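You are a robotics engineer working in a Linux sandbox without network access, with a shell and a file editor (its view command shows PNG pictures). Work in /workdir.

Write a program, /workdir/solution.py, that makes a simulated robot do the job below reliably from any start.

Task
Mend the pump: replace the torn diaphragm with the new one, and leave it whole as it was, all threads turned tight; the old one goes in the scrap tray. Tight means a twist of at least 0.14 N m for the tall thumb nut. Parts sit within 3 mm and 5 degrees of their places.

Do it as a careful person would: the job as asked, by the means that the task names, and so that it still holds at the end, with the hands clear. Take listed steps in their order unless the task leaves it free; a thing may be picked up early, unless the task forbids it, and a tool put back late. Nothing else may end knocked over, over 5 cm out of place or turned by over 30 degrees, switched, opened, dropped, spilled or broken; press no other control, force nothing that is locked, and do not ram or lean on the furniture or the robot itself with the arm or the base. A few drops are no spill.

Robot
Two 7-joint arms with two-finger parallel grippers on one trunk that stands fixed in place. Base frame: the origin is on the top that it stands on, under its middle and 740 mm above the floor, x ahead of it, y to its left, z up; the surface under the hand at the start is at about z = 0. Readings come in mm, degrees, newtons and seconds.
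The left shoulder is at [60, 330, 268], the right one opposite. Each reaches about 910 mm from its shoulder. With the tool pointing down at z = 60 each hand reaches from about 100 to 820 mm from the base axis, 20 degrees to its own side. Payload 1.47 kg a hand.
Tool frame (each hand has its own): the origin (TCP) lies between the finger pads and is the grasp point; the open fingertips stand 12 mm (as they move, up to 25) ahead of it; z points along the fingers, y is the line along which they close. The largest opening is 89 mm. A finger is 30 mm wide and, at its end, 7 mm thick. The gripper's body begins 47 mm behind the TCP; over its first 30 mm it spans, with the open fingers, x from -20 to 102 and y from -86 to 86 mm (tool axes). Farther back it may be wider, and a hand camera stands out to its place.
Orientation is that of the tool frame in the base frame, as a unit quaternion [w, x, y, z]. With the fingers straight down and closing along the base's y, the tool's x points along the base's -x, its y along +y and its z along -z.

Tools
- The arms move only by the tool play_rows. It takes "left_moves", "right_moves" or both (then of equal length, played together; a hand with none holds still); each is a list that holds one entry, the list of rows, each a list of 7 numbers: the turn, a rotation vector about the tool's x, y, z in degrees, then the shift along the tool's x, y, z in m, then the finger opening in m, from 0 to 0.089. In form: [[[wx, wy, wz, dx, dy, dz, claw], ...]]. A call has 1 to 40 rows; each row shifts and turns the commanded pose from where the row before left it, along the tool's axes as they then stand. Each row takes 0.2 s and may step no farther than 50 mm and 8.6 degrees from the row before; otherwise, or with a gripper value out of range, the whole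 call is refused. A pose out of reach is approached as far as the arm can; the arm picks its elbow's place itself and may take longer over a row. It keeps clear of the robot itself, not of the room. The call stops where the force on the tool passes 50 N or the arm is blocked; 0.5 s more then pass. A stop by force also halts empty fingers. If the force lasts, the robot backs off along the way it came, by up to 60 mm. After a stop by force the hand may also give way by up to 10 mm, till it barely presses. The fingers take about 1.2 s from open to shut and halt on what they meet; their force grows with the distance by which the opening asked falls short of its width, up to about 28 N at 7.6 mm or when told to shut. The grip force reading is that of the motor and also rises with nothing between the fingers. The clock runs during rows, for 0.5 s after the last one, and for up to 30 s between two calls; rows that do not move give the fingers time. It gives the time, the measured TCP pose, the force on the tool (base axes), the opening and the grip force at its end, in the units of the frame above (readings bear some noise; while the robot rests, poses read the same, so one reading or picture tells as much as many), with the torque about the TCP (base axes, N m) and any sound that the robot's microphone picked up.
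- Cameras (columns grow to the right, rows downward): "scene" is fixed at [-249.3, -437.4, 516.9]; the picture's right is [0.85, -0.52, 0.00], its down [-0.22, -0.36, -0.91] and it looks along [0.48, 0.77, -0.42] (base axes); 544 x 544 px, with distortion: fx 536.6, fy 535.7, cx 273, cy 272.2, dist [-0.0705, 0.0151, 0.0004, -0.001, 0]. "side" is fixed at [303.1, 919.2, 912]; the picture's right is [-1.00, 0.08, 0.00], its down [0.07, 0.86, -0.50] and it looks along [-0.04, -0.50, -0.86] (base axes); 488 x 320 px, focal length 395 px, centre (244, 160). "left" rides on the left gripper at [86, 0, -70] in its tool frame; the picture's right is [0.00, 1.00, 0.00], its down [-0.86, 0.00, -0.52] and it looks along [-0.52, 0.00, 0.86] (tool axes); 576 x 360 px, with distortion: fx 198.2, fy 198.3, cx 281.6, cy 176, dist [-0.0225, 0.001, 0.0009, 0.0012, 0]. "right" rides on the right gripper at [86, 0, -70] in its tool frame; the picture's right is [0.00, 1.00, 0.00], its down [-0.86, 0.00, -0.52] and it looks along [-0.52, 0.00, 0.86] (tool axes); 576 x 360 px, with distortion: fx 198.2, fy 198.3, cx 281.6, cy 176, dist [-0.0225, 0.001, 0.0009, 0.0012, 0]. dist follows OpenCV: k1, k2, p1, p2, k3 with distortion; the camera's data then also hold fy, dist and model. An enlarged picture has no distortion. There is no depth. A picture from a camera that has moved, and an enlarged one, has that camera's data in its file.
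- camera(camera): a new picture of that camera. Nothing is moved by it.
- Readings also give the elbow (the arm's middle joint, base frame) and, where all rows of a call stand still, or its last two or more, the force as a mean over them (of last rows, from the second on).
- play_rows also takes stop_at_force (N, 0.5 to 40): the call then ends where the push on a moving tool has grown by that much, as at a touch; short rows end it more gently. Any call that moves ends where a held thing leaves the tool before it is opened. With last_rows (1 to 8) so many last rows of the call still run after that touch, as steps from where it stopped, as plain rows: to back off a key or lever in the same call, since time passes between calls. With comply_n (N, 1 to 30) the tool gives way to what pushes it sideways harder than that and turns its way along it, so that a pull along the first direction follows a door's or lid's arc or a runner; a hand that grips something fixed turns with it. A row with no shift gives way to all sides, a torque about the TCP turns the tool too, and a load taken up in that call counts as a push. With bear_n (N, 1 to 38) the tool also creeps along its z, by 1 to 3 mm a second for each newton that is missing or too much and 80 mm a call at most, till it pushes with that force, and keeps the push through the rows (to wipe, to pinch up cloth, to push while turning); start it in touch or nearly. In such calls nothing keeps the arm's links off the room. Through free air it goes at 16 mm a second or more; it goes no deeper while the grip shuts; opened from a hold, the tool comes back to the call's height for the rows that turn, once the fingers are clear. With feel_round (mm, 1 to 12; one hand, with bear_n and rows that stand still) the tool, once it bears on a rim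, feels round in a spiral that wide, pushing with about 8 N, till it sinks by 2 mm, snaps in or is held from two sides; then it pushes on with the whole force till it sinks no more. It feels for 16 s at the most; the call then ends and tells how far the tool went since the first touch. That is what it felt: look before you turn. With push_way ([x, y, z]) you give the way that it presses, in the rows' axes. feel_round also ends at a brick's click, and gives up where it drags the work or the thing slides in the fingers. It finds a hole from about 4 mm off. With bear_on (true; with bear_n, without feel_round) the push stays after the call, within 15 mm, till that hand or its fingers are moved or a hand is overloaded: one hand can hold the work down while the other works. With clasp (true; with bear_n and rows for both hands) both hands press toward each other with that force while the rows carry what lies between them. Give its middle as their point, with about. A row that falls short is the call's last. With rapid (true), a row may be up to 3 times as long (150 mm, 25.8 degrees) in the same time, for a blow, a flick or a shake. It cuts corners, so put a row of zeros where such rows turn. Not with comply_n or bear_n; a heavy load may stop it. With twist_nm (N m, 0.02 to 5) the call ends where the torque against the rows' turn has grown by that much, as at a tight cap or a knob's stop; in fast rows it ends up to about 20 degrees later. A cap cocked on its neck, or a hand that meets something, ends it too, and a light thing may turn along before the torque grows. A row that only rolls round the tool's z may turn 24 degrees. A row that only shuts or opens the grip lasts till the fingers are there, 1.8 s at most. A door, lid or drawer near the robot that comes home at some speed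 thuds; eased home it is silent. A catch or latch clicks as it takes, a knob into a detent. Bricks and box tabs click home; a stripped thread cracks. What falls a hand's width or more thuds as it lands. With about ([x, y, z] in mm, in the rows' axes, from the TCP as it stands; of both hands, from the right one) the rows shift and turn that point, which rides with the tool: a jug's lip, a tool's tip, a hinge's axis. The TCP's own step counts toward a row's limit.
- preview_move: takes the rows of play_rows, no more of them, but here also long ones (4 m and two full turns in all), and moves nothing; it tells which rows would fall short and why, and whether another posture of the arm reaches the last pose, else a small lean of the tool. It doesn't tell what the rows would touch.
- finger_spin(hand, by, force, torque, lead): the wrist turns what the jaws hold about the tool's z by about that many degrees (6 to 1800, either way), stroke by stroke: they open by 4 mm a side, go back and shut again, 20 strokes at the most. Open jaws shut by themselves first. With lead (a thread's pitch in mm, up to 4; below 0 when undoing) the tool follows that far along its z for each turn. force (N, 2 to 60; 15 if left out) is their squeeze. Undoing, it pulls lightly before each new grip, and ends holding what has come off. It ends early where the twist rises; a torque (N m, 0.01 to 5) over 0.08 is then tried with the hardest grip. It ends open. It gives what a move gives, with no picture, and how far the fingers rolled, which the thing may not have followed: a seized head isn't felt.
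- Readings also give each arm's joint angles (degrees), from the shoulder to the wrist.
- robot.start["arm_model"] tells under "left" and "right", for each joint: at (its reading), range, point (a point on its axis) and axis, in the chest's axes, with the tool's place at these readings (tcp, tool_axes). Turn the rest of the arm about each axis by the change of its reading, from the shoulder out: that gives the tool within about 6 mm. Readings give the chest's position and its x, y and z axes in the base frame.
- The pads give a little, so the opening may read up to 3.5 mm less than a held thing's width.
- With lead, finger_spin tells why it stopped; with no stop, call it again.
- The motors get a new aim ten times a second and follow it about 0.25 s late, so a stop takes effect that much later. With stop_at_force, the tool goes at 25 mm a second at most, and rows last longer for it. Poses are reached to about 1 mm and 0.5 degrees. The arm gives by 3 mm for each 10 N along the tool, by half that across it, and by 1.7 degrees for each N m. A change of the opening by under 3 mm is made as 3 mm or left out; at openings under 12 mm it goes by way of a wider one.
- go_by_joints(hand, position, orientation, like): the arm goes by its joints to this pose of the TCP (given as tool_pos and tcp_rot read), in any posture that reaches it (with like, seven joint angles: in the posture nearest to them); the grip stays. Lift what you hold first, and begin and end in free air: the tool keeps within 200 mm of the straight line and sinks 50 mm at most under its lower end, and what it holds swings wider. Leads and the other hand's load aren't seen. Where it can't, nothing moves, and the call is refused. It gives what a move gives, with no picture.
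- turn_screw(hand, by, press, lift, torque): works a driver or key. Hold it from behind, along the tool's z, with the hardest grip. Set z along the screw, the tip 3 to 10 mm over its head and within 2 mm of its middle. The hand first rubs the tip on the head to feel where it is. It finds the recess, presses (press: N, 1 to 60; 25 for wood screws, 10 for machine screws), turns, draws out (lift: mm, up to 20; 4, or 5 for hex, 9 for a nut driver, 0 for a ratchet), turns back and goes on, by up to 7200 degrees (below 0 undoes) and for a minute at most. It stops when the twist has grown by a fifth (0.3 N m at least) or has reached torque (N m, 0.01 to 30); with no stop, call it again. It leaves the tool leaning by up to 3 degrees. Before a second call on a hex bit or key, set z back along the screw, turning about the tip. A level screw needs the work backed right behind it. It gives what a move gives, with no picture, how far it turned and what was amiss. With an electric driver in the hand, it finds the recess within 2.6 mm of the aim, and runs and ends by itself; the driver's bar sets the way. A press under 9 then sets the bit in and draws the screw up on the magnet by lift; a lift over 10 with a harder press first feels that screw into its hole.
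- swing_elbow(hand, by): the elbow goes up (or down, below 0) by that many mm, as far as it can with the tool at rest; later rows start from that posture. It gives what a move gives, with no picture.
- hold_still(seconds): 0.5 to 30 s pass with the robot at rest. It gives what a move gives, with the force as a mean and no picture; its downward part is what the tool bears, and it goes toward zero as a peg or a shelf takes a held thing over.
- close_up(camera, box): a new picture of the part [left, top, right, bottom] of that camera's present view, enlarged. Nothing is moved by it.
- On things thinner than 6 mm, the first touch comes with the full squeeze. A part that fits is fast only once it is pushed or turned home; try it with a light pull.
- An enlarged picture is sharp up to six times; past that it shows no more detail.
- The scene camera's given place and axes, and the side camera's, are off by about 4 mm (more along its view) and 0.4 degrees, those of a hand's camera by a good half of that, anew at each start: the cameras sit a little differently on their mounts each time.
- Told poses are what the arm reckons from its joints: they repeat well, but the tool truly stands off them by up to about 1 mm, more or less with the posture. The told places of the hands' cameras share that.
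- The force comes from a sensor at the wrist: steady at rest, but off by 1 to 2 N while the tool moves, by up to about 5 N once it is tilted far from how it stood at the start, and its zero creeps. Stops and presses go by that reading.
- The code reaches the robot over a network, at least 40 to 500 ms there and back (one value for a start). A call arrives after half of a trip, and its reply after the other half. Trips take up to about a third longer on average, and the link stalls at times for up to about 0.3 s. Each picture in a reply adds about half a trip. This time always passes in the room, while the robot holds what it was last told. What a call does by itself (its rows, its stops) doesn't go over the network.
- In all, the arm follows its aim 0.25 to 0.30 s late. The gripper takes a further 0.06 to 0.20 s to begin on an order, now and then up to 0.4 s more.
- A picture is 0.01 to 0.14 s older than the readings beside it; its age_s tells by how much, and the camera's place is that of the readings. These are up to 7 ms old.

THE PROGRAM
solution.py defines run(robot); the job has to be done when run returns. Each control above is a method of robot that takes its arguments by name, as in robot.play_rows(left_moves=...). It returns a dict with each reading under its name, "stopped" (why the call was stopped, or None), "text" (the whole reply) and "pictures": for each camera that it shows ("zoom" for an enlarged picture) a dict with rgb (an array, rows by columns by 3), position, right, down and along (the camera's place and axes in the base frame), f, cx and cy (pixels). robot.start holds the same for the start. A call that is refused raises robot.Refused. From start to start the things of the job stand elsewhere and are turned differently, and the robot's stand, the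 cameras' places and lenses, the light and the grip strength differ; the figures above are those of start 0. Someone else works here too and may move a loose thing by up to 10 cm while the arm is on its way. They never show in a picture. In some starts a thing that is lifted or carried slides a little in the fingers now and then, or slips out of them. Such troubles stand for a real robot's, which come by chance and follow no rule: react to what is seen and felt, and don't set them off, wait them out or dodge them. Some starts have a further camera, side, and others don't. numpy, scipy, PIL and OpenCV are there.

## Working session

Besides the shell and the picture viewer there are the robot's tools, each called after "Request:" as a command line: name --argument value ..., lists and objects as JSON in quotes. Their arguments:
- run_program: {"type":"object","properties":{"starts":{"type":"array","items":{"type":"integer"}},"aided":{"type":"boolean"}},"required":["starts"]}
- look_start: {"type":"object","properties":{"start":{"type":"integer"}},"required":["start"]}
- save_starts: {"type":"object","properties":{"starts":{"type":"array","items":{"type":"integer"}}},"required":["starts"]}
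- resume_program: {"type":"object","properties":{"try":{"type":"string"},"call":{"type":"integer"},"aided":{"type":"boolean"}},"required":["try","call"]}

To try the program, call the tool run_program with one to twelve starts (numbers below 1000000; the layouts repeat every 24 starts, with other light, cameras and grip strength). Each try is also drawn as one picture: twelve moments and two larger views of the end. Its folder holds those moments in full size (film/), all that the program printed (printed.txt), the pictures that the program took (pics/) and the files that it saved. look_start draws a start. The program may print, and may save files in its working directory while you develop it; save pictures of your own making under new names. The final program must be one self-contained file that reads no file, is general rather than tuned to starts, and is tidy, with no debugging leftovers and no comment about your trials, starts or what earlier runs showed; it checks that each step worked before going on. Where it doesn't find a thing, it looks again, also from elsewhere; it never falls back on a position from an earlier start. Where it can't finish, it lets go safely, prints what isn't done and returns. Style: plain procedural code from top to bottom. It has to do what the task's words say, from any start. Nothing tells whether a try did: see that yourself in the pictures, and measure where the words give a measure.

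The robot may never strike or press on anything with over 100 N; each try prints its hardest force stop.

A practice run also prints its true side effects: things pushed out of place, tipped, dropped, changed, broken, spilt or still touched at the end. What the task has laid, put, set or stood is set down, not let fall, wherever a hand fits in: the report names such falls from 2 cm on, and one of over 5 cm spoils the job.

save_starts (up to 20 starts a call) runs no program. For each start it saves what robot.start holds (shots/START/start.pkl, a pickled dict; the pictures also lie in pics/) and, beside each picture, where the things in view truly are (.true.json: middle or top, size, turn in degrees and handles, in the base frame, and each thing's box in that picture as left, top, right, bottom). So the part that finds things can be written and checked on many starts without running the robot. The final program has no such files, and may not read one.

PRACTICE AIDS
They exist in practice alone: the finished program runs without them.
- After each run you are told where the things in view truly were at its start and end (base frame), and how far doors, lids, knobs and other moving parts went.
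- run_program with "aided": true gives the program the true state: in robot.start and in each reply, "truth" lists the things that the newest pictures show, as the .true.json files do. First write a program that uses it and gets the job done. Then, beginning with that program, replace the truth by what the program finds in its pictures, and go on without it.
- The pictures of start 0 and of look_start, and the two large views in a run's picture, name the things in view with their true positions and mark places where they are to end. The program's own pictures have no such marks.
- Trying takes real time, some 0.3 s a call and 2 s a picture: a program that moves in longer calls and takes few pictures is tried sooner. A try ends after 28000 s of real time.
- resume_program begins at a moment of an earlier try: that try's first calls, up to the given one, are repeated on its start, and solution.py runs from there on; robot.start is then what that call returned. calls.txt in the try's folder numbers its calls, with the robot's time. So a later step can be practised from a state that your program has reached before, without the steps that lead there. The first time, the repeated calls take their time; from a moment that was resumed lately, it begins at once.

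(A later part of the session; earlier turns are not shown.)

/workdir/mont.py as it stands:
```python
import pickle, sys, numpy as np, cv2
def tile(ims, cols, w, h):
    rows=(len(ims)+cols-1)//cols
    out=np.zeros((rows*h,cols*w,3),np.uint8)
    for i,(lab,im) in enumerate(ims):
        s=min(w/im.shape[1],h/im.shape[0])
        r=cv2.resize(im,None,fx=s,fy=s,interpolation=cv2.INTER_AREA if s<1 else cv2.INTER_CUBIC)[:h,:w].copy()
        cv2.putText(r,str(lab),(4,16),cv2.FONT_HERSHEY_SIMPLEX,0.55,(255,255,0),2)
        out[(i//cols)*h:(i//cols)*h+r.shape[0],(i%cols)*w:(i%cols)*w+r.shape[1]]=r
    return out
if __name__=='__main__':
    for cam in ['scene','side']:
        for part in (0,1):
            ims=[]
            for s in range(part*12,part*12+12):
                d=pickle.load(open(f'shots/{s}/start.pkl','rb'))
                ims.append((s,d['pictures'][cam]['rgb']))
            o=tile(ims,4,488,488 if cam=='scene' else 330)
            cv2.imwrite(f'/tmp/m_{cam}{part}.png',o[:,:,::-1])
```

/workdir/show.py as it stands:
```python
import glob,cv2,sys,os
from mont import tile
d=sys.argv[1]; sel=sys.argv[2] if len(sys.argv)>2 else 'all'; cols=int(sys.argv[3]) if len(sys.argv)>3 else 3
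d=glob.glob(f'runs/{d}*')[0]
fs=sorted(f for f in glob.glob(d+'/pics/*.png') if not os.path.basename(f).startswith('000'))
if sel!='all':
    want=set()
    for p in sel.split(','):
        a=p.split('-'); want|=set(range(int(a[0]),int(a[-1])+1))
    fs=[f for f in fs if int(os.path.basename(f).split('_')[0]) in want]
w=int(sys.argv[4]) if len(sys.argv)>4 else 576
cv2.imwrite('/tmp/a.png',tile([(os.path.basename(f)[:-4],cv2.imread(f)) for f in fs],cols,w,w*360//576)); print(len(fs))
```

Request:
run_program --starts '[28,100,148,172,196,220,244,268,292,316,340,364]' --aided true

```text
start 28: the program ran to its end; ended at 404 s after 181 calls; force stops 0; side effects: dp valves was dropped, not set down; picture: runs/012_start28/film.png
truly, at the start (base frame, mm): vacuum pump middle [312.0, 360.0, 78.0], turned -84.0 degrees; new diaphragm middle [-132.0, 125.0, 25.0], turned -141.0 degrees; valve plate middle [318.0, 300.0, 119.0], turned -84.0 degrees; pump head middle [319.0, 293.0, 139.0], turned -84.0 degrees; tall thumb nut middle [357.0, 304.0, 154.0], turned -84.0 degrees; tall thumb nut middle [298.0, 333.0, 154.0], turned -84.0 degrees; tall thumb nut middle [306.0, 263.0, 154.0], turned -84.0 degrees; scrap top [434.0, 587.0, 4.0], turned -141.0 degrees; pump leaflet middle [501.0, 154.0, 133.0], turned -147.0 degrees; scrap tray middle [434.0, 587.0, 13.0], turned -141.0 degrees
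truly, at the end (base frame, mm): vacuum pump middle [321.0, 363.0, 78.0], turned -78.0 degrees; new diaphragm middle [-132.0, 125.0, 25.0], turned -141.0 degrees; valve plate middle [272.0, 154.0, 5.0], turned 119.0 degrees; pump head middle [114.0, 86.0, 18.0], turned -147.0 degrees; tall thumb nut middle [490.0, 420.0, 13.0], turned 133.0 degrees; tall thumb nut middle [496.0, 475.0, 13.0], turned -163.0 degrees; tall thumb nut middle [546.0, 455.0, 13.0], turned 56.0 degrees; torn diaphragm middle [333.0, 305.0, 107.0], turned -77.0 degrees; scrap top [434.0, 587.0, 4.0], turned -141.0 degrees; pump leaflet middle [501.0, 154.0, 133.0], turned -147.0 degrees; scrap tray middle [434.0, 587.0, 13.0], turned -141.0 degrees; spares board middle [-132.0, 125.0, 9.0], turned -141.0 degrees
plate

start 100: the program ran to its end; ended at 534 s after 238 calls; force stops 0; side effects: none; picture: runs/012_start100/film.png
truly, at the start (base frame, mm): vacuum pump middle [312.0, 360.0, 78.0], turned -84.0 degrees; new diaphragm middle [-132.0, 125.0, 25.0], turned -141.0 degrees; valve plate middle [318.0, 300.0, 119.0], turned -84.0 degrees; pump head middle [319.0, 293.0, 139.0], turned -84.0 degrees; tall thumb nut middle [357.0, 304.0, 154.0], turned -84.0 degrees; tall thumb nut middle [298.0, 333.0, 154.0], turned -84.0 degrees; tall thumb nut middle [306.0, 263.0, 154.0], turned -84.0 degrees; scrap top [434.0, 587.0, 4.0], turned -141.0 degrees; pump leaflet middle [501.0, 154.0, 133.0], turned -147.0 degrees; scrap tray middle [434.0, 587.0, 13.0], turned -141.0 degrees
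truly, at the end (base frame, mm): vacuum pump middle [311.0, 359.0, 78.0], turned -84.0 degrees; new diaphragm middle [-132.0, 125.0, 25.0], turned -141.0 degrees; valve plate middle [316.0, 299.0, 119.0], turned -84.0 degrees; pump head middle [317.0, 292.0, 139.0], turned -84.0 degrees; tall thumb nut middle [356.0, 304.0, 160.0], turned 127.0 degrees; tall thumb nut middle [297.0, 333.0, 160.0], turned 137.0 degrees; tall thumb nut middle [546.0, 455.0, 13.0], turned 80.0 degrees; scrap top [434.0, 587.0, 4.0], turned -141.0 degrees; pump leaflet middle [501.0, 154.0, 133.0], turned -147.0 degrees; scrap tray middle [434.0, 587.0, 13.0], turned -141.0 degrees
feel

start 148: the program ran to its end; ended at 285 s after 108 calls; force stops 0; side effects: none; picture: runs/012_start148/film.png
truly, at the start (base frame, mm): vacuum pump middle [312.0, 360.0, 78.0], turned -84.0 degrees; new diaphragm middle [-132.0, 125.0, 25.0], turned -141.0 degrees; valve plate middle [318.0, 300.0, 119.0], turned -84.0 degrees; pump head middle [319.0, 293.0, 139.0], turned -84.0 degrees; tall thumb nut middle [357.0, 304.0, 154.0], turned -84.0 degrees; tall thumb nut middle [298.0, 333.0, 154.0], turned -84.0 degrees; tall thumb nut middle [306.0, 263.0, 154.0], turned -84.0 degrees; scrap top [434.0, 587.0, 4.0], turned -141.0 degrees; pump leaflet middle [501.0, 154.0, 133.0], turned -147.0 degrees; scrap tray middle [434.0, 587.0, 13.0], turned -141.0 degrees
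truly, at the end (base frame, mm): vacuum pump middle [312.0, 360.0, 78.0], turned -84.0 degrees; new diaphragm middle [-132.0, 125.0, 25.0], turned -141.0 degrees; valve plate middle [318.0, 300.0, 119.0], turned -84.0 degrees; pump head middle [206.0, 133.0, 18.0], turned 38.0 degrees; tall thumb nut middle [492.0, 419.0, 13.0], turned 145.0 degrees; tall thumb nut middle [495.0, 473.0, 13.0], turned 175.0 degrees; tall thumb nut middle [547.0, 453.0, 13.0], turned 55.0 degrees; scrap top [434.0, 587.0, 4.0], turned -141.0 degrees; pump leaflet middle [501.0, 154.0, 133.0], turned -147.0 degrees; spares board middle [-132.0, 125.0, 9.0], turned -141.0 degrees
head

start 172: the program ran to its end; ended at 452 s after 181 calls; force stops 0; side effects: dp valves was dropped, not set down; picture: runs/012_start172/film.png
truly, at the start (base frame, mm): vacuum pump middle [312.0, 360.0, 78.0], turned -84.0 degrees; new diaphragm middle [-132.0, 125.0, 25.0], turned -141.0 degrees; valve plate middle [318.0, 300.0, 119.0], turned -84.0 degrees; pump head middle [319.0, 293.0, 139.0], turned -84.0 degrees; tall thumb nut middle [357.0, 304.0, 154.0], turned -84.0 degrees; tall thumb nut middle [298.0, 333.0, 154.0], turned -84.0 degrees; tall thumb nut middle [306.0, 263.0, 154.0], turned -84.0 degrees; scrap top [434.0, 587.0, 4.0], turned -141.0 degrees; pump leaflet middle [501.0, 154.0, 133.0], turned -147.0 degrees; scrap tray middle [434.0, 587.0, 13.0], turned -141.0 degrees
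truly, at the end (base frame, mm): vacuum pump middle [312.0, 360.0, 78.0], turned -84.0 degrees; new diaphragm middle [-132.0, 125.0, 25.0], turned -141.0 degrees; valve plate middle [401.0, 397.0, 18.0], turned -104.0 degrees; pump head middle [114.0, 87.0, 18.0], turned -147.0 degrees; tall thumb nut middle [489.0, 420.0, 13.0], turned 115.0 degrees; tall thumb nut middle [495.0, 476.0, 13.0], turned -170.0 degrees; tall thumb nut middle [545.0, 455.0, 13.0], turned 67.0 degrees; torn diaphragm middle [318.0, 300.0, 107.0], turned -84.0 degrees; scrap top [434.0, 587.0, 4.0], turned -141.0 degrees; pump leaflet middle [501.0, 154.0, 133.0], turned -147.0 degrees; scrap tray middle [434.0, 587.0, 13.0], turned -141.0 degrees
plate

start 196: the program ran to its end; ended at 315 s after 124 calls; force stops 0; side effects: none; picture: runs/012_start196/film.png
truly, at the start (base frame, mm): vacuum pump middle [312.0, 360.0, 78.0], turned -84.0 degrees; new diaphragm middle [-132.0, 125.0, 25.0], turned -141.0 degrees; valve plate middle [318.0, 300.0, 119.0], turned -84.0 degrees; pump head middle [319.0, 293.0, 139.0], turned -84.0 degrees; tall thumb nut middle [357.0, 304.0, 154.0], turned -84.0 degrees; tall thumb nut middle [298.0, 333.0, 154.0], turned -84.0 degrees; tall thumb nut middle [306.0, 263.0, 154.0], turned -84.0 degrees; scrap top [434.0, 587.0, 4.0], turned -141.0 degrees; scrap tray middle [434.0, 587.0, 13.0], turned -141.0 degrees; pump leaflet middle [501.0, 154.0, 133.0], turned -147.0 degrees
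truly, at the end (base frame, mm): vacuum pump middle [312.0, 360.0, 78.0], turned -84.0 degrees; new diaphragm middle [-132.0, 125.0, 25.0], turned -141.0 degrees; valve plate middle [52.0, 202.0, 5.0], turned 19.0 degrees; pump head middle [114.0, 86.0, 18.0], turned -147.0 degrees; tall thumb nut middle [490.0, 420.0, 13.0], turned 109.0 degrees; tall thumb nut middle [496.0, 475.0, 13.0], turned 171.0 degrees; tall thumb nut middle [545.0, 455.0, 13.0], turned 55.0 degrees; torn diaphragm middle [318.0, 300.0, 107.0], turned -84.0 degrees; scrap top [434.0, 587.0, 4.0], turned -141.0 degrees; pump leaflet middle [501.0, 154.0, 133.0], turned -147.0 degrees; spares board middle [-132.0, 125.0, 9.0], turned -141.0 degrees
plate

start 220: the program ran to its end; ended at 376 s after 140 calls; force stops 0; side effects: dp torn was dropped, not set down; picture: runs/012_start220/film.png
truly, at the start (base frame, mm): vacuum pump middle [312.0, 360.0, 78.0], turned -84.0 degrees; new diaphragm middle [-132.0, 125.0, 25.0], turned -141.0 degrees; valve plate middle [318.0, 300.0, 119.0], turned -84.0 degrees; pump head middle [319.0, 293.0, 139.0], turned -84.0 degrees; tall thumb nut middle [357.0, 304.0, 154.0], turned -84.0 degrees; tall thumb nut middle [298.0, 333.0, 154.0], turned -84.0 degrees; tall thumb nut middle [306.0, 263.0, 154.0], turned -84.0 degrees; scrap top [434.0, 587.0, 4.0], turned -141.0 degrees; pump leaflet middle [501.0, 154.0, 133.0], turned -147.0 degrees; scrap tray middle [434.0, 587.0, 13.0], turned -141.0 degrees
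truly, at the end (base frame, mm): vacuum pump middle [312.0, 360.0, 78.0], turned -84.0 degrees; new diaphragm middle [-132.0, 125.0, 25.0], turned -141.0 degrees; valve plate middle [10.0, 151.0, 14.0], turned -83.0 degrees; pump head middle [114.0, 85.0, 18.0], turned -147.0 degrees; tall thumb nut middle [489.0, 419.0, 13.0], turned 115.0 degrees; tall thumb nut middle [495.0, 475.0, 13.0], turned -177.0 degrees; tall thumb nut middle [544.0, 455.0, 13.0], turned 60.0 degrees; torn diaphragm middle [248.0, 201.0, 7.0], turned 103.0 degrees; scrap top [434.0, 587.0, 4.0], turned -141.0 degrees; pump leaflet middle [501.0, 154.0, 133.0], turned -147.0 degrees
torn

start 244: the program ran to its end; ended at 399 s after 198 calls; force stops 0; side effects: dp torn was dropped, not set down; picture: runs/012_start244/film.png
truly, at the start (base frame, mm): vacuum pump middle [312.0, 360.0, 78.0], turned -84.0 degrees; new diaphragm middle [-132.0, 125.0, 25.0], turned -141.0 degrees; valve plate middle [318.0, 300.0, 119.0], turned -84.0 degrees; pump head middle [319.0, 293.0, 139.0], turned -84.0 degrees; tall thumb nut middle [357.0, 304.0, 154.0], turned -84.0 degrees; tall thumb nut middle [298.0, 333.0, 154.0], turned -84.0 degrees; tall thumb nut middle [306.0, 263.0, 154.0], turned -84.0 degrees; scrap top [434.0, 587.0, 4.0], turned -141.0 degrees; scrap tray middle [434.0, 587.0, 13.0], turned -141.0 degrees; pump leaflet middle [501.0, 154.0, 133.0], turned -147.0 degrees
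truly, at the end (base frame, mm): vacuum pump middle [312.0, 360.0, 78.0], turned -84.0 degrees; new diaphragm middle [-132.0, 125.0, 25.0], turned -141.0 degrees; valve plate middle [11.0, 150.0, 14.0], turned -83.0 degrees; pump head middle [115.0, 86.0, 18.0], turned -147.0 degrees; tall thumb nut middle [491.0, 420.0, 13.0], turned 127.0 degrees; tall thumb nut middle [495.0, 474.0, 13.0], turned -155.0 degrees; tall thumb nut middle [544.0, 455.0, 13.0], turned 66.0 degrees; torn diaphragm middle [411.0, 227.0, 21.0], turned -117.0 degrees; scrap top [434.0, 587.0, 4.0], turned -141.0 degrees; pump leaflet middle [501.0, 154.0, 133.0], turned -147.0 degrees; scrap tray middle [434.0, 587.0, 13.0], turned -141.0 degrees
torn

start 268: the program ran to its end; ended at 547 s after 238 calls; force stops 0; side effects: none; picture: runs/012_start268/film.png
truly, at the start (base frame, mm): vacuum pump middle [312.0, 360.0, 78.0], turned -84.0 degrees; new diaphragm middle [-132.0, 125.0, 25.0], turned -141.0 degrees; valve plate middle [318.0, 300.0, 119.0], turned -84.0 degrees; pump head middle [319.0, 293.0, 139.0], turned -84.0 degrees; tall thumb nut middle [357.0, 304.0, 154.0], turned -84.0 degrees; tall thumb nut middle [298.0, 333.0, 154.0], turned -84.0 degrees; tall thumb nut middle [306.0, 263.0, 154.0], turned -84.0 degrees; scrap top [434.0, 587.0, 4.0], turned -141.0 degrees; pump leaflet middle [501.0, 154.0, 133.0], turned -147.0 degrees; scrap tray middle [434.0, 587.0, 13.0], turned -141.0 degrees
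truly, at the end (base frame, mm): vacuum pump middle [312.0, 360.0, 78.0], turned -84.0 degrees; new diaphragm middle [-132.0, 125.0, 25.0], turned -141.0 degrees; valve plate middle [318.0, 300.0, 119.0], turned -85.0 degrees; pump head middle [319.0, 292.0, 139.0], turned -84.0 degrees; tall thumb nut middle [357.0, 304.0, 160.0], turned 113.0 degrees; tall thumb nut middle [298.0, 333.0, 160.0], turned 107.0 degrees; tall thumb nut middle [545.0, 455.0, 13.0], turned 60.0 degrees; scrap top [434.0, 587.0, 4.0], turned -141.0 degrees; pump leaflet middle [501.0, 154.0, 133.0], turned -147.0 degrees; scrap tray middle [434.0, 587.0, 13.0], turned -141.0 degrees
feel

start 292: the program ran to its end; ended at 379 s after 179 calls; force stops 0; side effects: dp valves was dropped, not set down; picture: runs/012_start292/film.png
truly, at the start (base frame, mm): vacuum pump middle [312.0, 360.0, 78.0], turned -84.0 degrees; new diaphragm middle [-132.0, 125.0, 25.0], turned -141.0 degrees; valve plate middle [318.0, 300.0, 119.0], turned -84.0 degrees; pump head middle [319.0, 293.0, 139.0], turned -84.0 degrees; tall thumb nut middle [357.0, 304.0, 154.0], turned -84.0 degrees; tall thumb nut middle [298.0, 333.0, 154.0], turned -84.0 degrees; tall thumb nut middle [306.0, 263.0, 154.0], turned -84.0 degrees; scrap top [434.0, 587.0, 4.0], turned -141.0 degrees; pump leaflet middle [501.0, 154.0, 133.0], turned -147.0 degrees; scrap tray middle [434.0, 587.0, 13.0], turned -141.0 degrees
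truly, at the end (base frame, mm): vacuum pump middle [312.0, 360.0, 78.0], turned -84.0 degrees; new diaphragm middle [-132.0, 125.0, 25.0], turned -141.0 degrees; valve plate middle [401.0, 290.0, 48.0], turned -68.0 degrees; pump head middle [114.0, 86.0, 18.0], turned -144.0 degrees; tall thumb nut middle [490.0, 420.0, 13.0], turned 145.0 degrees; tall thumb nut middle [495.0, 474.0, 13.0], turned -158.0 degrees; tall thumb nut middle [545.0, 454.0, 13.0], turned 55.0 degrees; torn diaphragm middle [318.0, 300.0, 107.0], turned -84.0 degrees; scrap top [434.0, 587.0, 4.0], turned -141.0 degrees; pump leaflet middle [501.0, 154.0, 133.0], turned -147.0 degrees; scrap tray middle [434.0, 587.0, 13.0], turned -141.0 degrees
plate

start 316: the program ran to its end; ended at 533 s after 219 calls; force stops 0; side effects: none; picture: runs/012_start316/film.png
truly, at the start (base frame, mm): vacuum pump middle [312.0, 360.0, 78.0], turned -84.0 degrees; new diaphragm middle [-132.0, 125.0, 25.0], turned -141.0 degrees; valve plate middle [318.0, 300.0, 119.0], turned -84.0 degrees; pump head middle [319.0, 293.0, 139.0], turned -84.0 degrees; tall thumb nut middle [357.0, 304.0, 154.0], turned -84.0 degrees; tall thumb nut middle [298.0, 333.0, 154.0], turned -84.0 degrees; tall thumb nut middle [306.0, 263.0, 154.0], turned -84.0 degrees; scrap top [434.0, 587.0, 4.0], turned -141.0 degrees; pump leaflet middle [501.0, 154.0, 133.0], turned -147.0 degrees; scrap tray middle [434.0, 587.0, 13.0], turned -141.0 degrees
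truly, at the end (base frame, mm): vacuum pump middle [312.0, 360.0, 78.0], turned -84.0 degrees; new diaphragm middle [-132.0, 125.0, 25.0], turned -141.0 degrees; valve plate middle [318.0, 300.0, 119.0], turned -84.0 degrees; pump head middle [318.0, 292.0, 139.0], turned -84.0 degrees; tall thumb nut middle [513.0, 352.0, 10.0], turned 63.0 degrees; tall thumb nut middle [298.0, 333.0, 160.0], turned 107.0 degrees; tall thumb nut middle [545.0, 454.0, 13.0], turned 68.0 degrees; scrap top [434.0, 587.0, 4.0], turned -141.0 degrees; pump leaflet middle [501.0, 154.0, 133.0], turned -147.0 degrees; scrap tray middle [434.0, 587.0, 13.0], turned -141.0 degrees
feel

start 340: the program ran to its end; ended at 380 s after 165 calls; force stops 0; side effects: dp head was dropped, not set down; picture: runs/012_start340/film.png
truly, at the start (base frame, mm): vacuum pump middle [312.0, 360.0, 78.0], turned -84.0 degrees; new diaphragm middle [-132.0, 125.0, 25.0], turned -141.0 degrees; valve plate middle [318.0, 300.0, 119.0], turned -84.0 degrees; pump head middle [319.0, 293.0, 139.0], turned -84.0 degrees; tall thumb nut middle [357.0, 304.0, 154.0], turned -84.0 degrees; tall thumb nut middle [298.0, 333.0, 154.0], turned -84.0 degrees; tall thumb nut middle [306.0, 263.0, 154.0], turned -84.0 degrees; scrap top [434.0, 587.0, 4.0], turned -141.0 degrees; pump leaflet middle [501.0, 154.0, 133.0], turned -147.0 degrees
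truly, at the end (base frame, mm): vacuum pump middle [312.0, 360.0, 78.0], turned -84.0 degrees; new diaphragm middle [-132.0, 125.0, 25.0], turned -141.0 degrees; valve plate middle [318.0, 300.0, 119.0], turned -84.0 degrees; pump head middle [477.0, 416.0, 21.0], turned -69.0 degrees; tall thumb nut middle [511.0, 416.0, 13.0], turned 165.0 degrees; tall thumb nut middle [512.0, 500.0, 10.0], turned 154.0 degrees; tall thumb nut middle [545.0, 454.0, 13.0], turned 49.0 degrees; scrap top [434.0, 587.0, 4.0], turned -141.0 degrees; scrap tray middle [434.0, 587.0, 13.0], turned -141.0 degrees; pump leaflet middle [509.0, 147.0, 133.0], turned -144.0 degrees
head

start 364: the program ran to its end; ended at 400 s after 181 calls; force stops 0; side effects: dp valves was dropped, not set down; picture: runs/012_start364/film.png
truly, at the start (base frame, mm): vacuum pump middle [312.0, 360.0, 78.0], turned -84.0 degrees; new diaphragm middle [-132.0, 125.0, 25.0], turned -141.0 degrees; valve plate middle [318.0, 300.0, 119.0], turned -84.0 degrees; pump head middle [319.0, 293.0, 139.0], turned -84.0 degrees; tall thumb nut middle [357.0, 304.0, 154.0], turned -84.0 degrees; tall thumb nut middle [298.0, 333.0, 154.0], turned -84.0 degrees; tall thumb nut middle [306.0, 263.0, 154.0], turned -84.0 degrees; scrap top [434.0, 587.0, 4.0], turned -141.0 degrees; pump leaflet middle [501.0, 154.0, 133.0], turned -147.0 degrees; scrap tray middle [434.0, 587.0, 13.0], turned -141.0 degrees
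truly, at the end (base frame, mm): vacuum pump middle [312.0, 360.0, 78.0], turned -84.0 degrees; new diaphragm middle [-132.0, 125.0, 25.0], turned -141.0 degrees; valve plate middle [301.0, 289.0, 169.0], turned -88.0 degrees; pump head middle [113.0, 85.0, 18.0], turned -147.0 degrees; tall thumb nut middle [491.0, 420.0, 13.0], turned 137.0 degrees; tall thumb nut middle [495.0, 476.0, 13.0], turned -165.0 degrees; tall thumb nut middle [545.0, 455.0, 13.0], turned 62.0 degrees; torn diaphragm middle [318.0, 300.0, 107.0], turned -84.0 degrees; scrap top [434.0, 587.0, 4.0], turned -141.0 degrees; pump leaflet middle [502.0, 153.0, 133.0], turned -146.0 degrees; scrap tray middle [434.0, 587.0, 13.0], turned -141.0 degrees
plate
```

```bash
cd /workdir; for s in 100 268 316; do echo "== $s"; grep "^touch\|^ feel\|^not held" runs/012_start$s/log.txt | sed 's/tilt=\[[^]]*\] //; s/T=\[[^]]*\] //; s/stopped in row.*//; s/ g=[0-9.]*//' | cut -c1-300; done
```

```text
== 100
touch 2 0 0 t=300.4 p=[320.5, 300.1, 196.4] yaw=-84.4 F=[0.5, 0.7, -2.5] w=16.1 
 feel t=307.9 p=[318.5, 299.8, 146.1] yaw=-83.8 F=[0.4, 0.4, -2.1] w=16.1 
touch 0 -3 0 t=313.1 p=[317.6, 297.9, 196.3] yaw=-83.8 F=[0.0, 0.7, -2.1] w=16.1 
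 feel t=319.3 p=[318.8, 298.8, 146.3] yaw=-83.4 F=[0.2, 0.1, -2.0] w=16.1 
touch 1 1 1.5 t=324.5 p=[318.5, 300.7, 196.1] yaw=-82.7 F=[0.1, 0.3, -2.5] w=16.1 
 feel t=330.1 p=[318.3, 299.3, 146.3] yaw=-83.4 F=[0.1, 0.4, -2.1] w=16.1 
touch -1 0 -3 t=335.3 p=[316.8, 299.6, 196.0] yaw=-87.2 F=[0.5, 0.0, -1.7] w=16.1 
 feel t=344.7 p=[318.8, 299.0, 146.2] yaw=-83.8 F=[0.2, 0.0, -2.7] w=16.1 
touch -1.5 1.5 0 t=349.9 p=[316.8, 301.3, 196.4] yaw=-83.8 F=[0.1, 0.1, -2.1] w=16.1 
 feel t=356.6 p=[318.2, 299.5, 146.3] yaw=-83.2 F=[0.1, 0.0, -1.4] w=16.1 
touch 2 0 0 t=381.3 p=[320.7, 300.4, 202.2] yaw=6.3 F=[0.5, -0.1, -2.6] w=26.0 
 feel t=387.6 p=[317.9, 300.1, 167.6] yaw=6.4 F=[0.2, 0.2, -1.7] w=26.0 
touch 1 1 1.5 t=392.3 p=[319.5, 301.0, 201.7] yaw=7.5 F=[0.6, 0.1, -2.8] w=26.0 
 feel t=399.1 p=[316.9, 300.2, 167.3] yaw=6.3 F=[-0.2, 0.0, -1.3] w=26.0 
touch -1.5 -2 0 t=404.0 p=[317.2, 298.9, 200.5] yaw=5.8 F=[-0.2, 1.4, -3.4] w=26.0 
 feel t=408.4 p=[317.4, 299.5, 167.1] yaw=6.4 F=[0.2, -0.6, -1.5] w=26.0 
touch 1.5 0 0 t=431.4 p=[358.7, 304.1, 181.4] yaw=6.0 F=[0.0, -0.1, 0.1] w=21.6 
 feel t=434.4 p=[357.2, 304.2, 173.5] yaw=6.1 F=[1.0, 0.1, 0.6] w=21.6 
touch 0 -2.5 0 t=438.9 p=[357.4, 301.9, 181.7] yaw=6.2 F=[-0.2, -0.1, 0.5] w=21.6 
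 feel t=443.4 p=[357.1, 304.1, 173.9] yaw=6.1 F=[0.6, 0.1, 0.3] w=21.6 
touch -2 2 0 t=447.8 p=[355.0, 306.5, 181.7] yaw=6.1 F=[0.4, -0.1, 0.6] w=21.6 
 feel t=452.4 p=[356.7, 304.2, 173.9] yaw=6.0 F=[1.4, -0.6, 0.6] w=21.6 
touch 0 1 0 t=456.9 p=[357.0, 304.9, 181.2] yaw=6.0 F=[0.2, -0.3, 0.3] w=21.6 
 feel t=460.2 p=[357.1, 304.1, 174.2] yaw=6.0 F=[1.1, -0.8, 0.4] w=21.6 
touch 1.5 0 0 t=487.6 p=[299.0, 333.6, 179.4] yaw=-58.2 F=[-0.1, 0.0, -0.2] w=21.1 
 feel t=490.6 p=[298.3, 333.9, 173.0] yaw=-58.2 F=[0.7, -0.2, 0.3] w=21.1 
touch 0 -2.5 0 t=495.0 p=[298.2, 330.7, 181.2] yaw=-58.6 F=[0.3, -0.4, 0.4] w=21.1 
 feel t=500.5 p=[298.0, 333.8, 173.2] yaw=-58.4 F=[1.4, 0.0, 0.4] w=21.1 
touch -2 2 0 t=505.1 p=[296.2, 334.9, 180.9] yaw=-58.4 F=[1.0, -0.7, 0.2] w=21.1 
 feel t=508.1 p=[297.9, 334.1, 173.4] yaw=-58.4 F=[1.3, -0.3, 0.4] w=21.1 
touch 0 1 0 t=512.6 p=[298.3, 333.9, 179.9] yaw=-58.4 F=[0.0, -0.2, -0.6] w=21.1 
 feel t=530.4 p=[296.1, 334.1, 173.4] yaw=-57.4 F=[-0.4, 18.7, 5.7] w=20.9 None ["left joints allow a turn about the tool's z of: [180.0, -250.0]"] [([356.0, 304.0, 160.0], 127.0, 0), ([297.0, 333.0, 160.0], 137.0, 0), ([546.0, 455.0, 13.0], 80.0, 0)] 48
== 268
touch 2 0 0 t=302.4 p=[320.2, 299.7, 196.7] yaw=-84.0 F=[0.0, 0.3, -2.4] w=16.1 
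 feel t=310.3 p=[318.7, 300.1, 146.4] yaw=-83.7 F=[0.4, 0.1, -2.7] w=16.1 
touch 0 -3 0 t=315.5 p=[318.2, 297.2, 196.6] yaw=-84.2 F=[0.2, 0.0, -2.5] w=16.1 
 feel t=323.2 p=[318.3, 299.9, 146.3] yaw=-83.9 F=[-0.1, -0.1, -2.2] w=16.1 
touch 1 1 1.5 t=328.6 p=[319.4, 301.4, 196.3] yaw=-82.7 F=[-0.2, -0.1, -2.1] w=16.1 
 feel t=334.3 p=[318.2, 299.9, 146.3] yaw=-83.2 F=[-0.4, 0.2, -2.2] w=16.1 
touch -1 0 -3 t=339.8 p=[317.1, 299.9, 196.4] yaw=-87.0 F=[-0.2, 0.1, -2.7] w=16.1 
 feel t=348.9 p=[318.0, 301.1, 146.3] yaw=-83.7 F=[-0.5, 0.0, -1.9] w=16.1 
touch -1.5 1.5 0 t=354.3 p=[317.6, 301.3, 195.1] yaw=-83.8 F=[0.4, -0.1, -3.0] w=16.1 
 feel t=376.9 p=[318.1, 300.2, 146.2] yaw=-85.2 F=[3.3, 7.6, 3.5] w=16.1 None ["left joints allow a turn about the tool's z of: [150.0, -290.0]"] [([318.0, 300.0, 119.0], -85.0, 0)] 64
touch 2 0 0 t=402.6 p=[320.5, 299.9, 202.0] yaw=6.0 F=[-0.2, 0.2, -2.6] w=26.0 
 feel t=408.7 p=[318.6, 300.6, 167.7] yaw=6.0 F=[-0.3, 0.0, -2.1] w=26.0 
touch 1 1 1.5 t=413.7 p=[319.5, 301.2, 201.8] yaw=7.5 F=[0.1, 0.1, -2.9] w=26.0 
 feel t=420.5 p=[318.8, 300.7, 167.5] yaw=6.5 F=[-0.1, 0.0, -2.3] w=26.0 
touch -1.5 -2 0 t=425.5 p=[316.6, 297.8, 201.8] yaw=6.0 F=[-0.1, 0.0, -3.2] w=26.0 
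 feel t=430.9 p=[318.4, 299.5, 167.4] yaw=6.9 F=[-0.5, -0.3, -2.6] w=26.0 
touch 1.5 0 0 t=456.2 p=[358.8, 304.3, 180.3] yaw=5.8 F=[-0.2, -0.2, -0.5] w=21.2 
 feel t=459.2 p=[357.6, 304.2, 173.5] yaw=6.0 F=[0.6, -0.4, 0.0] w=21.2 
touch 0 -2.5 0 t=463.9 p=[357.5, 301.8, 181.6] yaw=5.8 F=[-0.5, -0.2, 0.2] w=21.2 
 feel t=467.6 p=[357.3, 304.2, 173.6] yaw=6.1 F=[0.6, -0.1, 0.5] w=21.2 
touch -2 2 0 t=472.4 p=[355.9, 304.9, 180.5] yaw=6.0 F=[0.9, -2.1, 0.8] w=21.2 
 feel t=475.9 p=[357.1, 304.0, 173.9] yaw=6.0 F=[0.9, -0.1, 0.3] w=21.2 
touch 0 1 0 t=480.6 p=[356.8, 304.4, 180.0] yaw=6.7 F=[-0.3, -0.1, -0.6] w=21.2 
 feel t=485.8 p=[357.0, 304.1, 173.8] yaw=6.2 F=[0.6, 0.1, 0.2] w=21.2 
touch 1.5 0 0 t=512.0 p=[299.2, 334.1, 181.7] yaw=-58.6 F=[-0.8, -0.3, -0.4] w=20.7 
 feel t=515.0 p=[298.0, 333.5, 174.4] yaw=-58.7 F=[-0.7, 0.1, 0.2] w=20.7 
touch 0 -2.5 0 t=519.5 p=[297.9, 330.6, 182.4] yaw=-58.6 F=[-0.6, -0.2, -0.3] w=20.7 
 feel t=525.0 p=[298.0, 333.8, 174.5] yaw=-58.6 F=[1.0, -0.3, -0.3] w=20.7 
touch -2 2 0 t=529.5 p=[296.0, 335.7, 182.7] yaw=-58.2 F=[-0.3, 0.0, -0.1] w=20.7 
 feel t=534.0 p=[297.8, 333.8, 174.8] yaw=-58.2 F=[0.4, -0.1, 0.0] w=20.7 
touch 0 1 0 t=538.5 p=[297.7, 334.0, 177.6] yaw=-58.7 F=[-0.3, 0.0, -0.8] w=21.2 None
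 feel t=544.1 p=[297.8, 333.8, 175.1] yaw=-58.8 F=[-0.8, -0.8, -0.1] w=20.7 
== 316
touch 2 0 0 t=313.2 p=[320.3, 300.2, 196.6] yaw=-84.0 F=[0.0, -0.1, -2.0] w=16.0 
 feel t=321.0 p=[318.5, 300.5, 146.3] yaw=-83.4 F=[0.1, -0.2, -1.2] w=16.0 
touch 0 -3 0 t=326.8 p=[318.8, 297.1, 196.0] yaw=-83.8 F=[0.6, -0.2, -1.9] w=16.0 
 feel t=334.5 p=[317.6, 300.2, 146.2] yaw=-83.4 F=[0.9, 0.2, -1.8] w=16.0 
touch 1 1 1.5 t=340.3 p=[319.1, 300.4, 195.6] yaw=-82.1 F=[0.5, -0.3, -2.7] w=16.0 
 feel t=346.2 p=[318.1, 300.5, 146.2] yaw=-83.1 F=[0.3, 0.0, -2.1] w=16.0 
touch -1 0 -3 t=352.0 p=[317.2, 299.7, 196.4] yaw=-86.9 F=[0.4, 0.4, -2.7] w=16.0 
 feel t=369.3 p=[317.7, 300.3, 196.3] yaw=-86.8 F=[2.2, 0.2, 3.7] w=16.0 None ["left joints allow a turn about the tool's z of: [170.0, -290.0]"] [([318.0, 300.0, 169.0], -87.0, 0)] 37
touch -1.5 1.5 0 t=374.1 p=[316.8, 301.9, 196.2] yaw=-83.7 F=[0.4, 0.3, -2.1] w=16.0 
 feel t=379.2 p=[318.7, 300.8, 146.0] yaw=-83.5 F=[0.5, 0.3, -2.3] w=16.0 
touch 2 0 0 t=406.6 p=[321.0, 299.6, 202.0] yaw=6.3 F=[0.3, 0.3, -2.1] w=25.8 
 feel t=412.4 p=[319.1, 300.3, 167.9] yaw=6.0 F=[0.5, 0.1, -1.9] w=25.8 
touch 1 1 1.5 t=417.8 p=[318.9, 301.1, 201.4] yaw=7.5 F=[0.3, 0.3, -2.3] w=25.8 
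 feel t=422.8 p=[319.0, 300.2, 167.7] yaw=6.8 F=[-0.2, 0.0, -1.1] w=25.8 
touch -1.5 -2 0 t=428.2 p=[316.9, 297.9, 201.7] yaw=5.8 F=[0.3, -0.4, -2.1] w=25.8 
 feel t=434.0 p=[318.9, 299.7, 167.4] yaw=6.7 F=[0.8, 0.0, -1.6] w=25.8 
not held
touch 1.5 0 0 t=484.7 p=[298.5, 333.1, 177.8] yaw=-58.4 F=[0.6, 0.0, 0.4] w=21.1 None
 feel t=494.9 p=[298.2, 333.8, 172.4] yaw=-57.4 F=[0.4, -0.8, 1.2] w=21.1 
touch 0 -2.5 0 t=500.1 p=[298.5, 331.2, 180.3] yaw=-58.4 F=[0.2, -0.1, 1.0] w=21.1 
 feel t=504.7 p=[298.3, 333.4, 172.6] yaw=-58.4 F=[1.1, 0.0, 1.4] w=21.1 
touch -2 2 0 t=509.8 p=[296.4, 335.6, 180.5] yaw=-58.4 F=[0.4, -0.3, 1.0] w=21.1 
 feel t=513.4 p=[298.1, 333.4, 173.2] yaw=-58.3 F=[1.1, -0.2, 1.1] w=21.1 
touch 0 1 0 t=518.7 p=[297.5, 334.0, 179.0] yaw=-58.3 F=[0.7, -0.7, 0.0] w=21.1 
 feel t=529.9 p=[297.5, 333.3, 173.4] yaw=-58.6 F=[0.4, 0.0, 1.0] w=20.7 
```

```bash
cd /workdir && for s in 28 172 196 292 364 148 340 220 244; do echo "== $s"; grep "^drop\|^LANDED\|^lifted\|^not held" runs/012_start$s/log.txt | sed 's/lifted.* w=\([0-9.]*\) g=[0-9.]* /L\1 /; s/stopped in row.*the held thing.*/LOST/; s/ None//' | cut -c1-120 | tr '\n' ';'; echo; done; grep "^deep\|^pull\|^lift " runs/012_start28/log.txt | cut -c1-150
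```

```text
== 28
L26.0;L15.9;drop plate 0 -120 135 [251. 183.] ["left joints allow a turn about the tool's z of: [200.0, -250.0]"];LANDED plate [([252.0, 187.0, 14.0], -85.0, 0)];L15.9;drop plate 1 -120 135 [251. 183.] ["left joints allow a turn about the tool's z of: [200.0, -270.0]"];LANDED plate [([251.0, 180.0, 14.0], -85.0, 0)];L15.9;drop plate 2 -120 135 [251. 183.] ["left joints allow a turn about the tool's z of: [200.0, -220.0]"];LANDED plate [([226.0, 179.0, 14.0], -85.0, 0)];L15.9;drop plate 3 158 70 [254. 327.] [];LANDED plate [([220.0, 278.0, 5.0], 120.0, 84)];
== 172
L26.0;L16.1;drop plate 0 -120 135 [251. 183.] ["left joints allow a turn about the tool's z of: [200.0, -250.0]"];LANDED plate [([250.0, 191.0, 14.0], -85.0, 0)];L16.1;drop plate 1 -120 135 [251. 183.] ["left joints allow a turn about the tool's z of: [200.0, -270.0]"];LANDED plate [([251.0, 181.0, 14.0], -83.0, 0)];L16.1;drop plate 2 -120 135 [251. 183.] ["left joints allow a turn about the tool's z of: [210.0, -220.0]"];LANDED plate [([231.0, 174.0, 14.0], -83.0, 0)];L16.1;drop plate 3 80 40 [326. 339.] [];LANDED plate [([401.0, 397.0, 18.0], -104.0, 5)];
== 196
L25.9;L16.1;drop plate 0 -120 135 [251. 183.] ["left joints allow a turn about the tool's z of: [200.0, -250.0]"];LANDED plate [([170.0, 229.0, 5.0], 19.0, 84)];
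== 292
L25.9;L16.0;drop plate 0 -120 135 [251. 183.] ["left joints allow a turn about the tool's z of: [200.0, -260.0]"];LANDED plate [([237.0, 167.0, 14.0], -86.0, 0)];L16.0;drop plate 1 -120 135 [251. 183.] ["left joints allow a turn about the tool's z of: [200.0, -270.0]"];LANDED plate [([223.0, 191.0, 14.0], -85.0, 0)];L16.0;drop plate 2 -120 135 [251. 183.] ["left joints allow a turn about the tool's z of: [200.0, -230.0]"];LANDED plate [([237.0, 186.0, 14.0], -84.0, 0)];L16.0;drop plate 3 47 40 [346. 329.] [];LANDED plate [([401.0, 290.0, 48.0], -68.0, 59)];
== 364
L26.0;L16.0;drop plate 0 -120 135 [251. 183.] ["left joints allow a turn about the tool's z of: [200.0, -260.0]"];LANDED plate [([271.0, 202.0, 18.0], -83.0, 5)];L16.0;drop plate 1 -120 135 [251. 183.] ["left joints allow a turn about the tool's z of: [200.0, -270.0]"];LANDED plate [([261.0, 167.0, 14.0], -87.0, 0)];L16.0;drop plate 2 -120 135 [251. 183.] ["left joints allow a turn about the tool's z of: [200.0, -230.0]"];LANDED plate [([249.0, 188.0, 14.0], -88.0, 0)];L16.0;drop plate 3 214 20 [302. 289.] [];LANDED plate [([301.0, 289.0, 169.0], -88.0, 0)];
== 148
L25.9;drop pump head 0 -120 135 [251. 183.] [];LANDED pump head [([206.0, 133.0, 18.0], 38.0, 180)];
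== 340
L25.9;drop pump head 0 -120 135 [251. 183.] ["left joints allow a turn about the tool's z of: [290.0, -180.0]"];LANDED pump head [([264.0, 164.0, 18.0], -61.0, 0)];L25.9;drop pump head 1 -120 135 [251. 183.] ["left joints allow a turn about the tool's z of: [310.0, -160.0]"];LANDED pump head [([282.0, 181.0, 18.0], -62.0, 0)];L25.9;drop pump head 2 -120 135 [251. 183.] ["left joints allow a turn about the tool's z of: [310.0, -160.0]"];LANDED pump head [([275.0, 170.0, 18.0], -24.0, 0)];L25.9;drop pump head 3 79 40 [326. 339.] [];LANDED pump head [([477.0, 416.0, 21.0], -69.0, 164)];
== 220
L26.0;L15.9;L15.2;drop torn 0 -120 135 [251. 183.] ["left joints allow a turn about the tool's z of: [290.0, -180.0]"];LANDED torn [([248.0, 201.0, 7.0], 103.0, 180)];
== 244
L26.0;L16.0;L15.3;drop torn 0 -120 135 [251. 183.] ["left joints allow a turn about the tool's z of: [290.0, -180.0]"];LANDED torn [([250.0, 190.0, 7.0], -83.0, 0)];L15.3;drop torn 1 -120 135 [251. 183.] ["left joints allow a turn about the tool's z of: [200.0, -270.0]"];LANDED torn [([238.0, 171.0, 7.0], -81.0, 0)];L15.3;drop torn 2 -120 135 [251. 183.] ["left joints allow a turn about the tool's z of: [210.0, -270.0]"];LANDED torn [([256.0, 169.0, 7.0], -87.0, 0)];L15.3;drop torn 3 328 70 [377. 263.] ["left joints allow a turn about the tool's z of: [160.0, -310.0]"];LANDED torn [([411.0, 227.0, 21.0], -117.0, 31)];
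deep t=78.2 p=[356.9, 304.5, 169.4] yaw=6.2 tilt=[-0.01  0.11] F=[-0.1, 0.1, 0.4] T=[-0.01, -0.01, 0.01] w=30.4 g=0.1 None
pull t=81.9 p=[356.9, 304.0, 172.4] yaw=5.7 tilt=[-0.01  0.11] F=[0.2, -0.4, -0.2] T=[0.05, 0.03, 0.0] w=21.6 g=27.8 None
lift t=83.5 p=[356.6, 304.1, 199.5] yaw=6.2 tilt=[0.11 0.12] F=[-0.1, -0.1, -0.4] T=[0.0, 0.0, 0.01] w=21.6 g=27.8 None
deep t=167.9 p=[297.5, 332.9, 169.8] yaw=-58.3 tilt=[ 0.04 -0.16] F=[0.0, 0.1, 0.1] T=[-0.01, 0.0, 0.01] w=30.4 g=0.1 None
pull t=171.3 p=[297.5, 332.9, 171.8] yaw=-58.3 tilt=[0.06 0.1 ] F=[0.0, 0.1, 0.0] T=[-0.01, 0.0, 0.0] w=21.6 g=28.0 None
lift t=173.1 p=[298.6, 333.3, 200.8] yaw=-58.7 tilt=[-0.1   0.06] F=[-0.5, 0.0, -0.1] T=[-0.02, -0.06, 0.0] w=21.6 g=28.0 None
deep t=257.2 p=[305.4, 262.5, 169.5] yaw=72.1 tilt=[-0.32  0.05] F=[0.1, 0.1, 0.3] T=[-0.02, 0.01, 0.02] w=30.4 g=0.1 None
pull t=260.6 p=[305.8, 262.5, 171.3] yaw=72.0 tilt=[-0.39  0.14] F=[-2.6, -1.6, -0.7] T=[-0.05, 0.06, 0.01] w=21.2 g=28.4 None
lift t=262.1 p=[307.2, 263.1, 200.6] yaw=72.5 tilt=[ 0.3  -0.21] F=[0.0, 0.0, -0.1] T=[-0.01, 0.0, 0.0] w=21.2 g=27.7 None
```

```bash
cd /workdir && for d in runs/012_*; do echo -n "$d: "; grep "^put" $d/log.txt | sed 's/put t=[0-9.]* p=\[[^,]*, [^,]*, \([0-9.]*\)\].* w=\([0-9.]*\).*/\1(\2)/' | tr '\n' ' '; echo; done; grep -B8 "^not held" runs/012_start316/log.txt | cut -c1-200; awk '$2>444 && $2<470' runs/012_start316/calls.txt | tr '\n' ';'
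```

```text
runs/012_start100: 25.1(21.6) 25.3(21.1) 25.2(21.1) 46.3(26.0) 
runs/012_start148: 24.9(20.9) 25.0(20.9) 25.1(20.9) 
runs/012_start172: 25.7(20.8) 25.6(21.6) 25.5(21.6) 46.6(26.0) 
runs/012_start196: 24.6(21.3) 24.6(21.3) 24.5(20.6) 46.9(25.9) 
runs/012_start220: 26.2(20.8) 26.2(21.6) 26.2(21.2) 46.9(26.0) 41.9(15.9) 
runs/012_start244: 25.6(21.6) 25.3(20.9) 25.4(21.6) 46.5(26.0) 41.6(16.0) 
runs/012_start268: 25.4(21.6) 25.3(20.7) 25.3(21.2) 46.3(26.0) 
runs/012_start28: 24.9(21.6) 25.1(21.6) 25.1(21.2) 46.7(26.0) 
runs/012_start292: 25.4(20.8) 25.7(21.1) 25.4(21.1) 52.2(25.9) 
runs/012_start316: 26.1(21.8) 26.1(21.1) 26.0(21.8) 46.9(25.8) 
runs/012_start340: 25.3(21.5) 25.4(20.7) 25.3(21.5) 
runs/012_start364: 25.5(21.6) 25.5(21.6) 25.5(21.6) 47.0(26.0) 
  fine 0 [-0.2  0.4 -0.4] 0.38
touch -1.5 -2 0 t=428.2 p=[316.9, 297.9, 201.7] yaw=5.8 tilt=[-0.11 -0.01] F=[0.3, -0.4, -2.1] T=[0.04, 0.04, 0.0] w=25.8 g=28.1 stopped in row 5 (left hand): the force on the tool changed by as much 
 feel t=434.0 p=[318.9, 299.7, 167.4] yaw=6.7 tilt=[0.46 0.03] F=[0.8, 0.0, -1.6] T=[0.02, 0.15, 0.0] w=25.8 g=27.7 stopped in row 2 (left hand): it sank and bears again, or is held from two sides; th
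gbj t=438.6 p=[490.3, 420.4, 240.0] yaw=9.9 tilt=[-0.1  -0.12] F=[-0.1, 0.4, 0.3] T=[-0.04, -0.01, 0.01] w=40.5 g=0.1 q=[-11.5, -6.0, -0.4, 121.6, 0.0, 64.5, -2.1] stop=None []
  fine 0 [-1.8  0.4 -0.9] 0.29
  fine 1 [ 0.3 -0.2  0.2] 0.44
take t=450.6 p=[490.3, 420.0, 26.8] yaw=10.0 tilt=[-0.33 -0.14] F=[0.4, -0.1, 0.3] T=[0.02, 0.05, 0.0] w=0.0 g=23.2 None
lifted t=454.7 p=[489.4, 420.2, 207.1] yaw=10.0 tilt=[ 0.01 -0.11] F=[0.8, 0.1, 0.4] T=[-0.01, 0.13, 0.0] w=0.0 g=22.5 None
not held
175 445.4 s play_rows;176 448.0 s play_rows;177 449.1 s play_rows;178 450.6 s play_rows;179 450.9 s close_up;180 454.7 s play_rows;181 456.6 s play_rows;182 456.8 s camera;183 458.4 s play_rows;184 459.6 s play_rows;185 459.8 s camera;186 462.2 s go_by_joints;187 465.1 s play_rows;188 465.4 s close_up;189 467.2 s play_rows;190 469.3 s play_rows;
```

```bash
cd /workdir && ls runs/012_start316/pics/*.png | sed 's/.*\///' | tr '\n' ' '; python3 show.py 012_start316 170-190 3 520
```

```text
000_left.png 000_right.png 000_scene.png 000_side.png 002_left.png 036_zoom.png 076_zoom.png 111_zoom.png 124_zoom.png 130_zoom.png 141_zoom.png 148_zoom.png 150_left.png 182_zoom.png 189_zoom.png 192_left.png 213_zoom.png 219_zoom.png 222_left.png 226_left.png 229_zoom.png 235_zoom.png 238_left.png 262_left.png 2
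```

View /tmp/a.png

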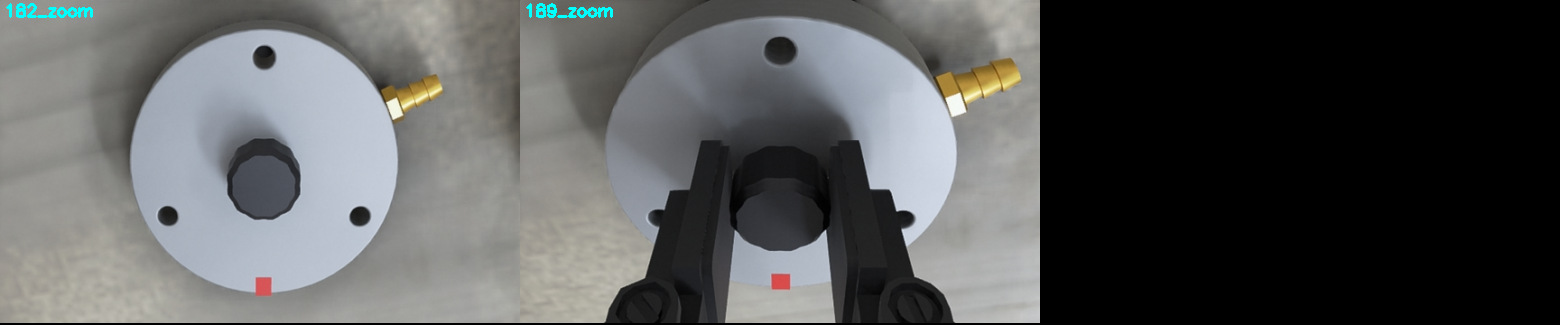

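```bash
cd /workdir && python3 show.py 012_start316 213,219,222,229,235,141,148,36,124 3 520; grep -n "^put\|^take" runs/012_start316/log.txt | cut -c1-150
```

```text
9
21:put t=89.6 p=[490.6, 420.1, 26.1] yaw=9.8 tilt=[0.1  0.12] F=[-0.3, 0.0, 0.8] T=[-0.04, -0.01, 0.0] w=21.8 g=28.3 stopped in row 7 (left hand): the
40:put t=179.2 p=[495.4, 474.6, 26.1] yaw=9.8 tilt=[0.1  0.12] F=[0.1, -0.3, 0.7] T=[0.0, 0.01, 0.0] w=21.1 g=28.3 stopped in row 7 (left hand): the f
59:put t=267.2 p=[544.2, 453.6, 26.0] yaw=9.9 tilt=[0. 0.] F=[-0.1, -0.2, 0.3] T=[0.02, 0.01, 0.0] w=21.8 g=28.2 stopped in row 7 (left hand): the for
63:take t=282.2 p=[318.6, 299.7, 167.7] yaw=6.0 tilt=[-0.02  0.34] F=[0.9, -0.2, 0.6] T=[0.17, 0.07, -0.01] w=25.8 g=27.7 None
65:put t=291.8 p=[119.8, 90.3, 46.9] yaw=-57.4 tilt=[ 0.25 -0.27] F=[0.4, 0.1, -2.7] T=[-0.02, 0.06, 0.0] w=25.8 g=28.0 stopped in row 7 (left hand): 
69:take t=306.9 p=[318.7, 300.2, 146.4] yaw=-83.8 tilt=[0.16 0.01] F=[0.4, -0.1, 0.6] T=[0.0, 0.06, -0.02] w=16.0 g=27.7 None
93:take t=395.7 p=[119.9, 89.7, 47.3] yaw=-56.9 tilt=[ 0.51 -0.02] F=[0.5, -0.1, 0.1] T=[-0.08, 0.07, 0.03] w=25.8 g=27.7 None
109:take t=450.6 p=[490.3, 420.0, 26.8] yaw=10.0 tilt=[-0.33 -0.14] F=[0.4, -0.1, 0.3] T=[0.02, 0.05, 0.0] w=0.0 g=23.2 None
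116:take t=473.7 p=[495.1, 475.2, 26.6] yaw=9.6 tilt=[ 0.47 -0.08] F=[0.4, -0.1, 0.7] T=[0.01, 0.07, 0.01] w=21.1 g=27.8 None
```

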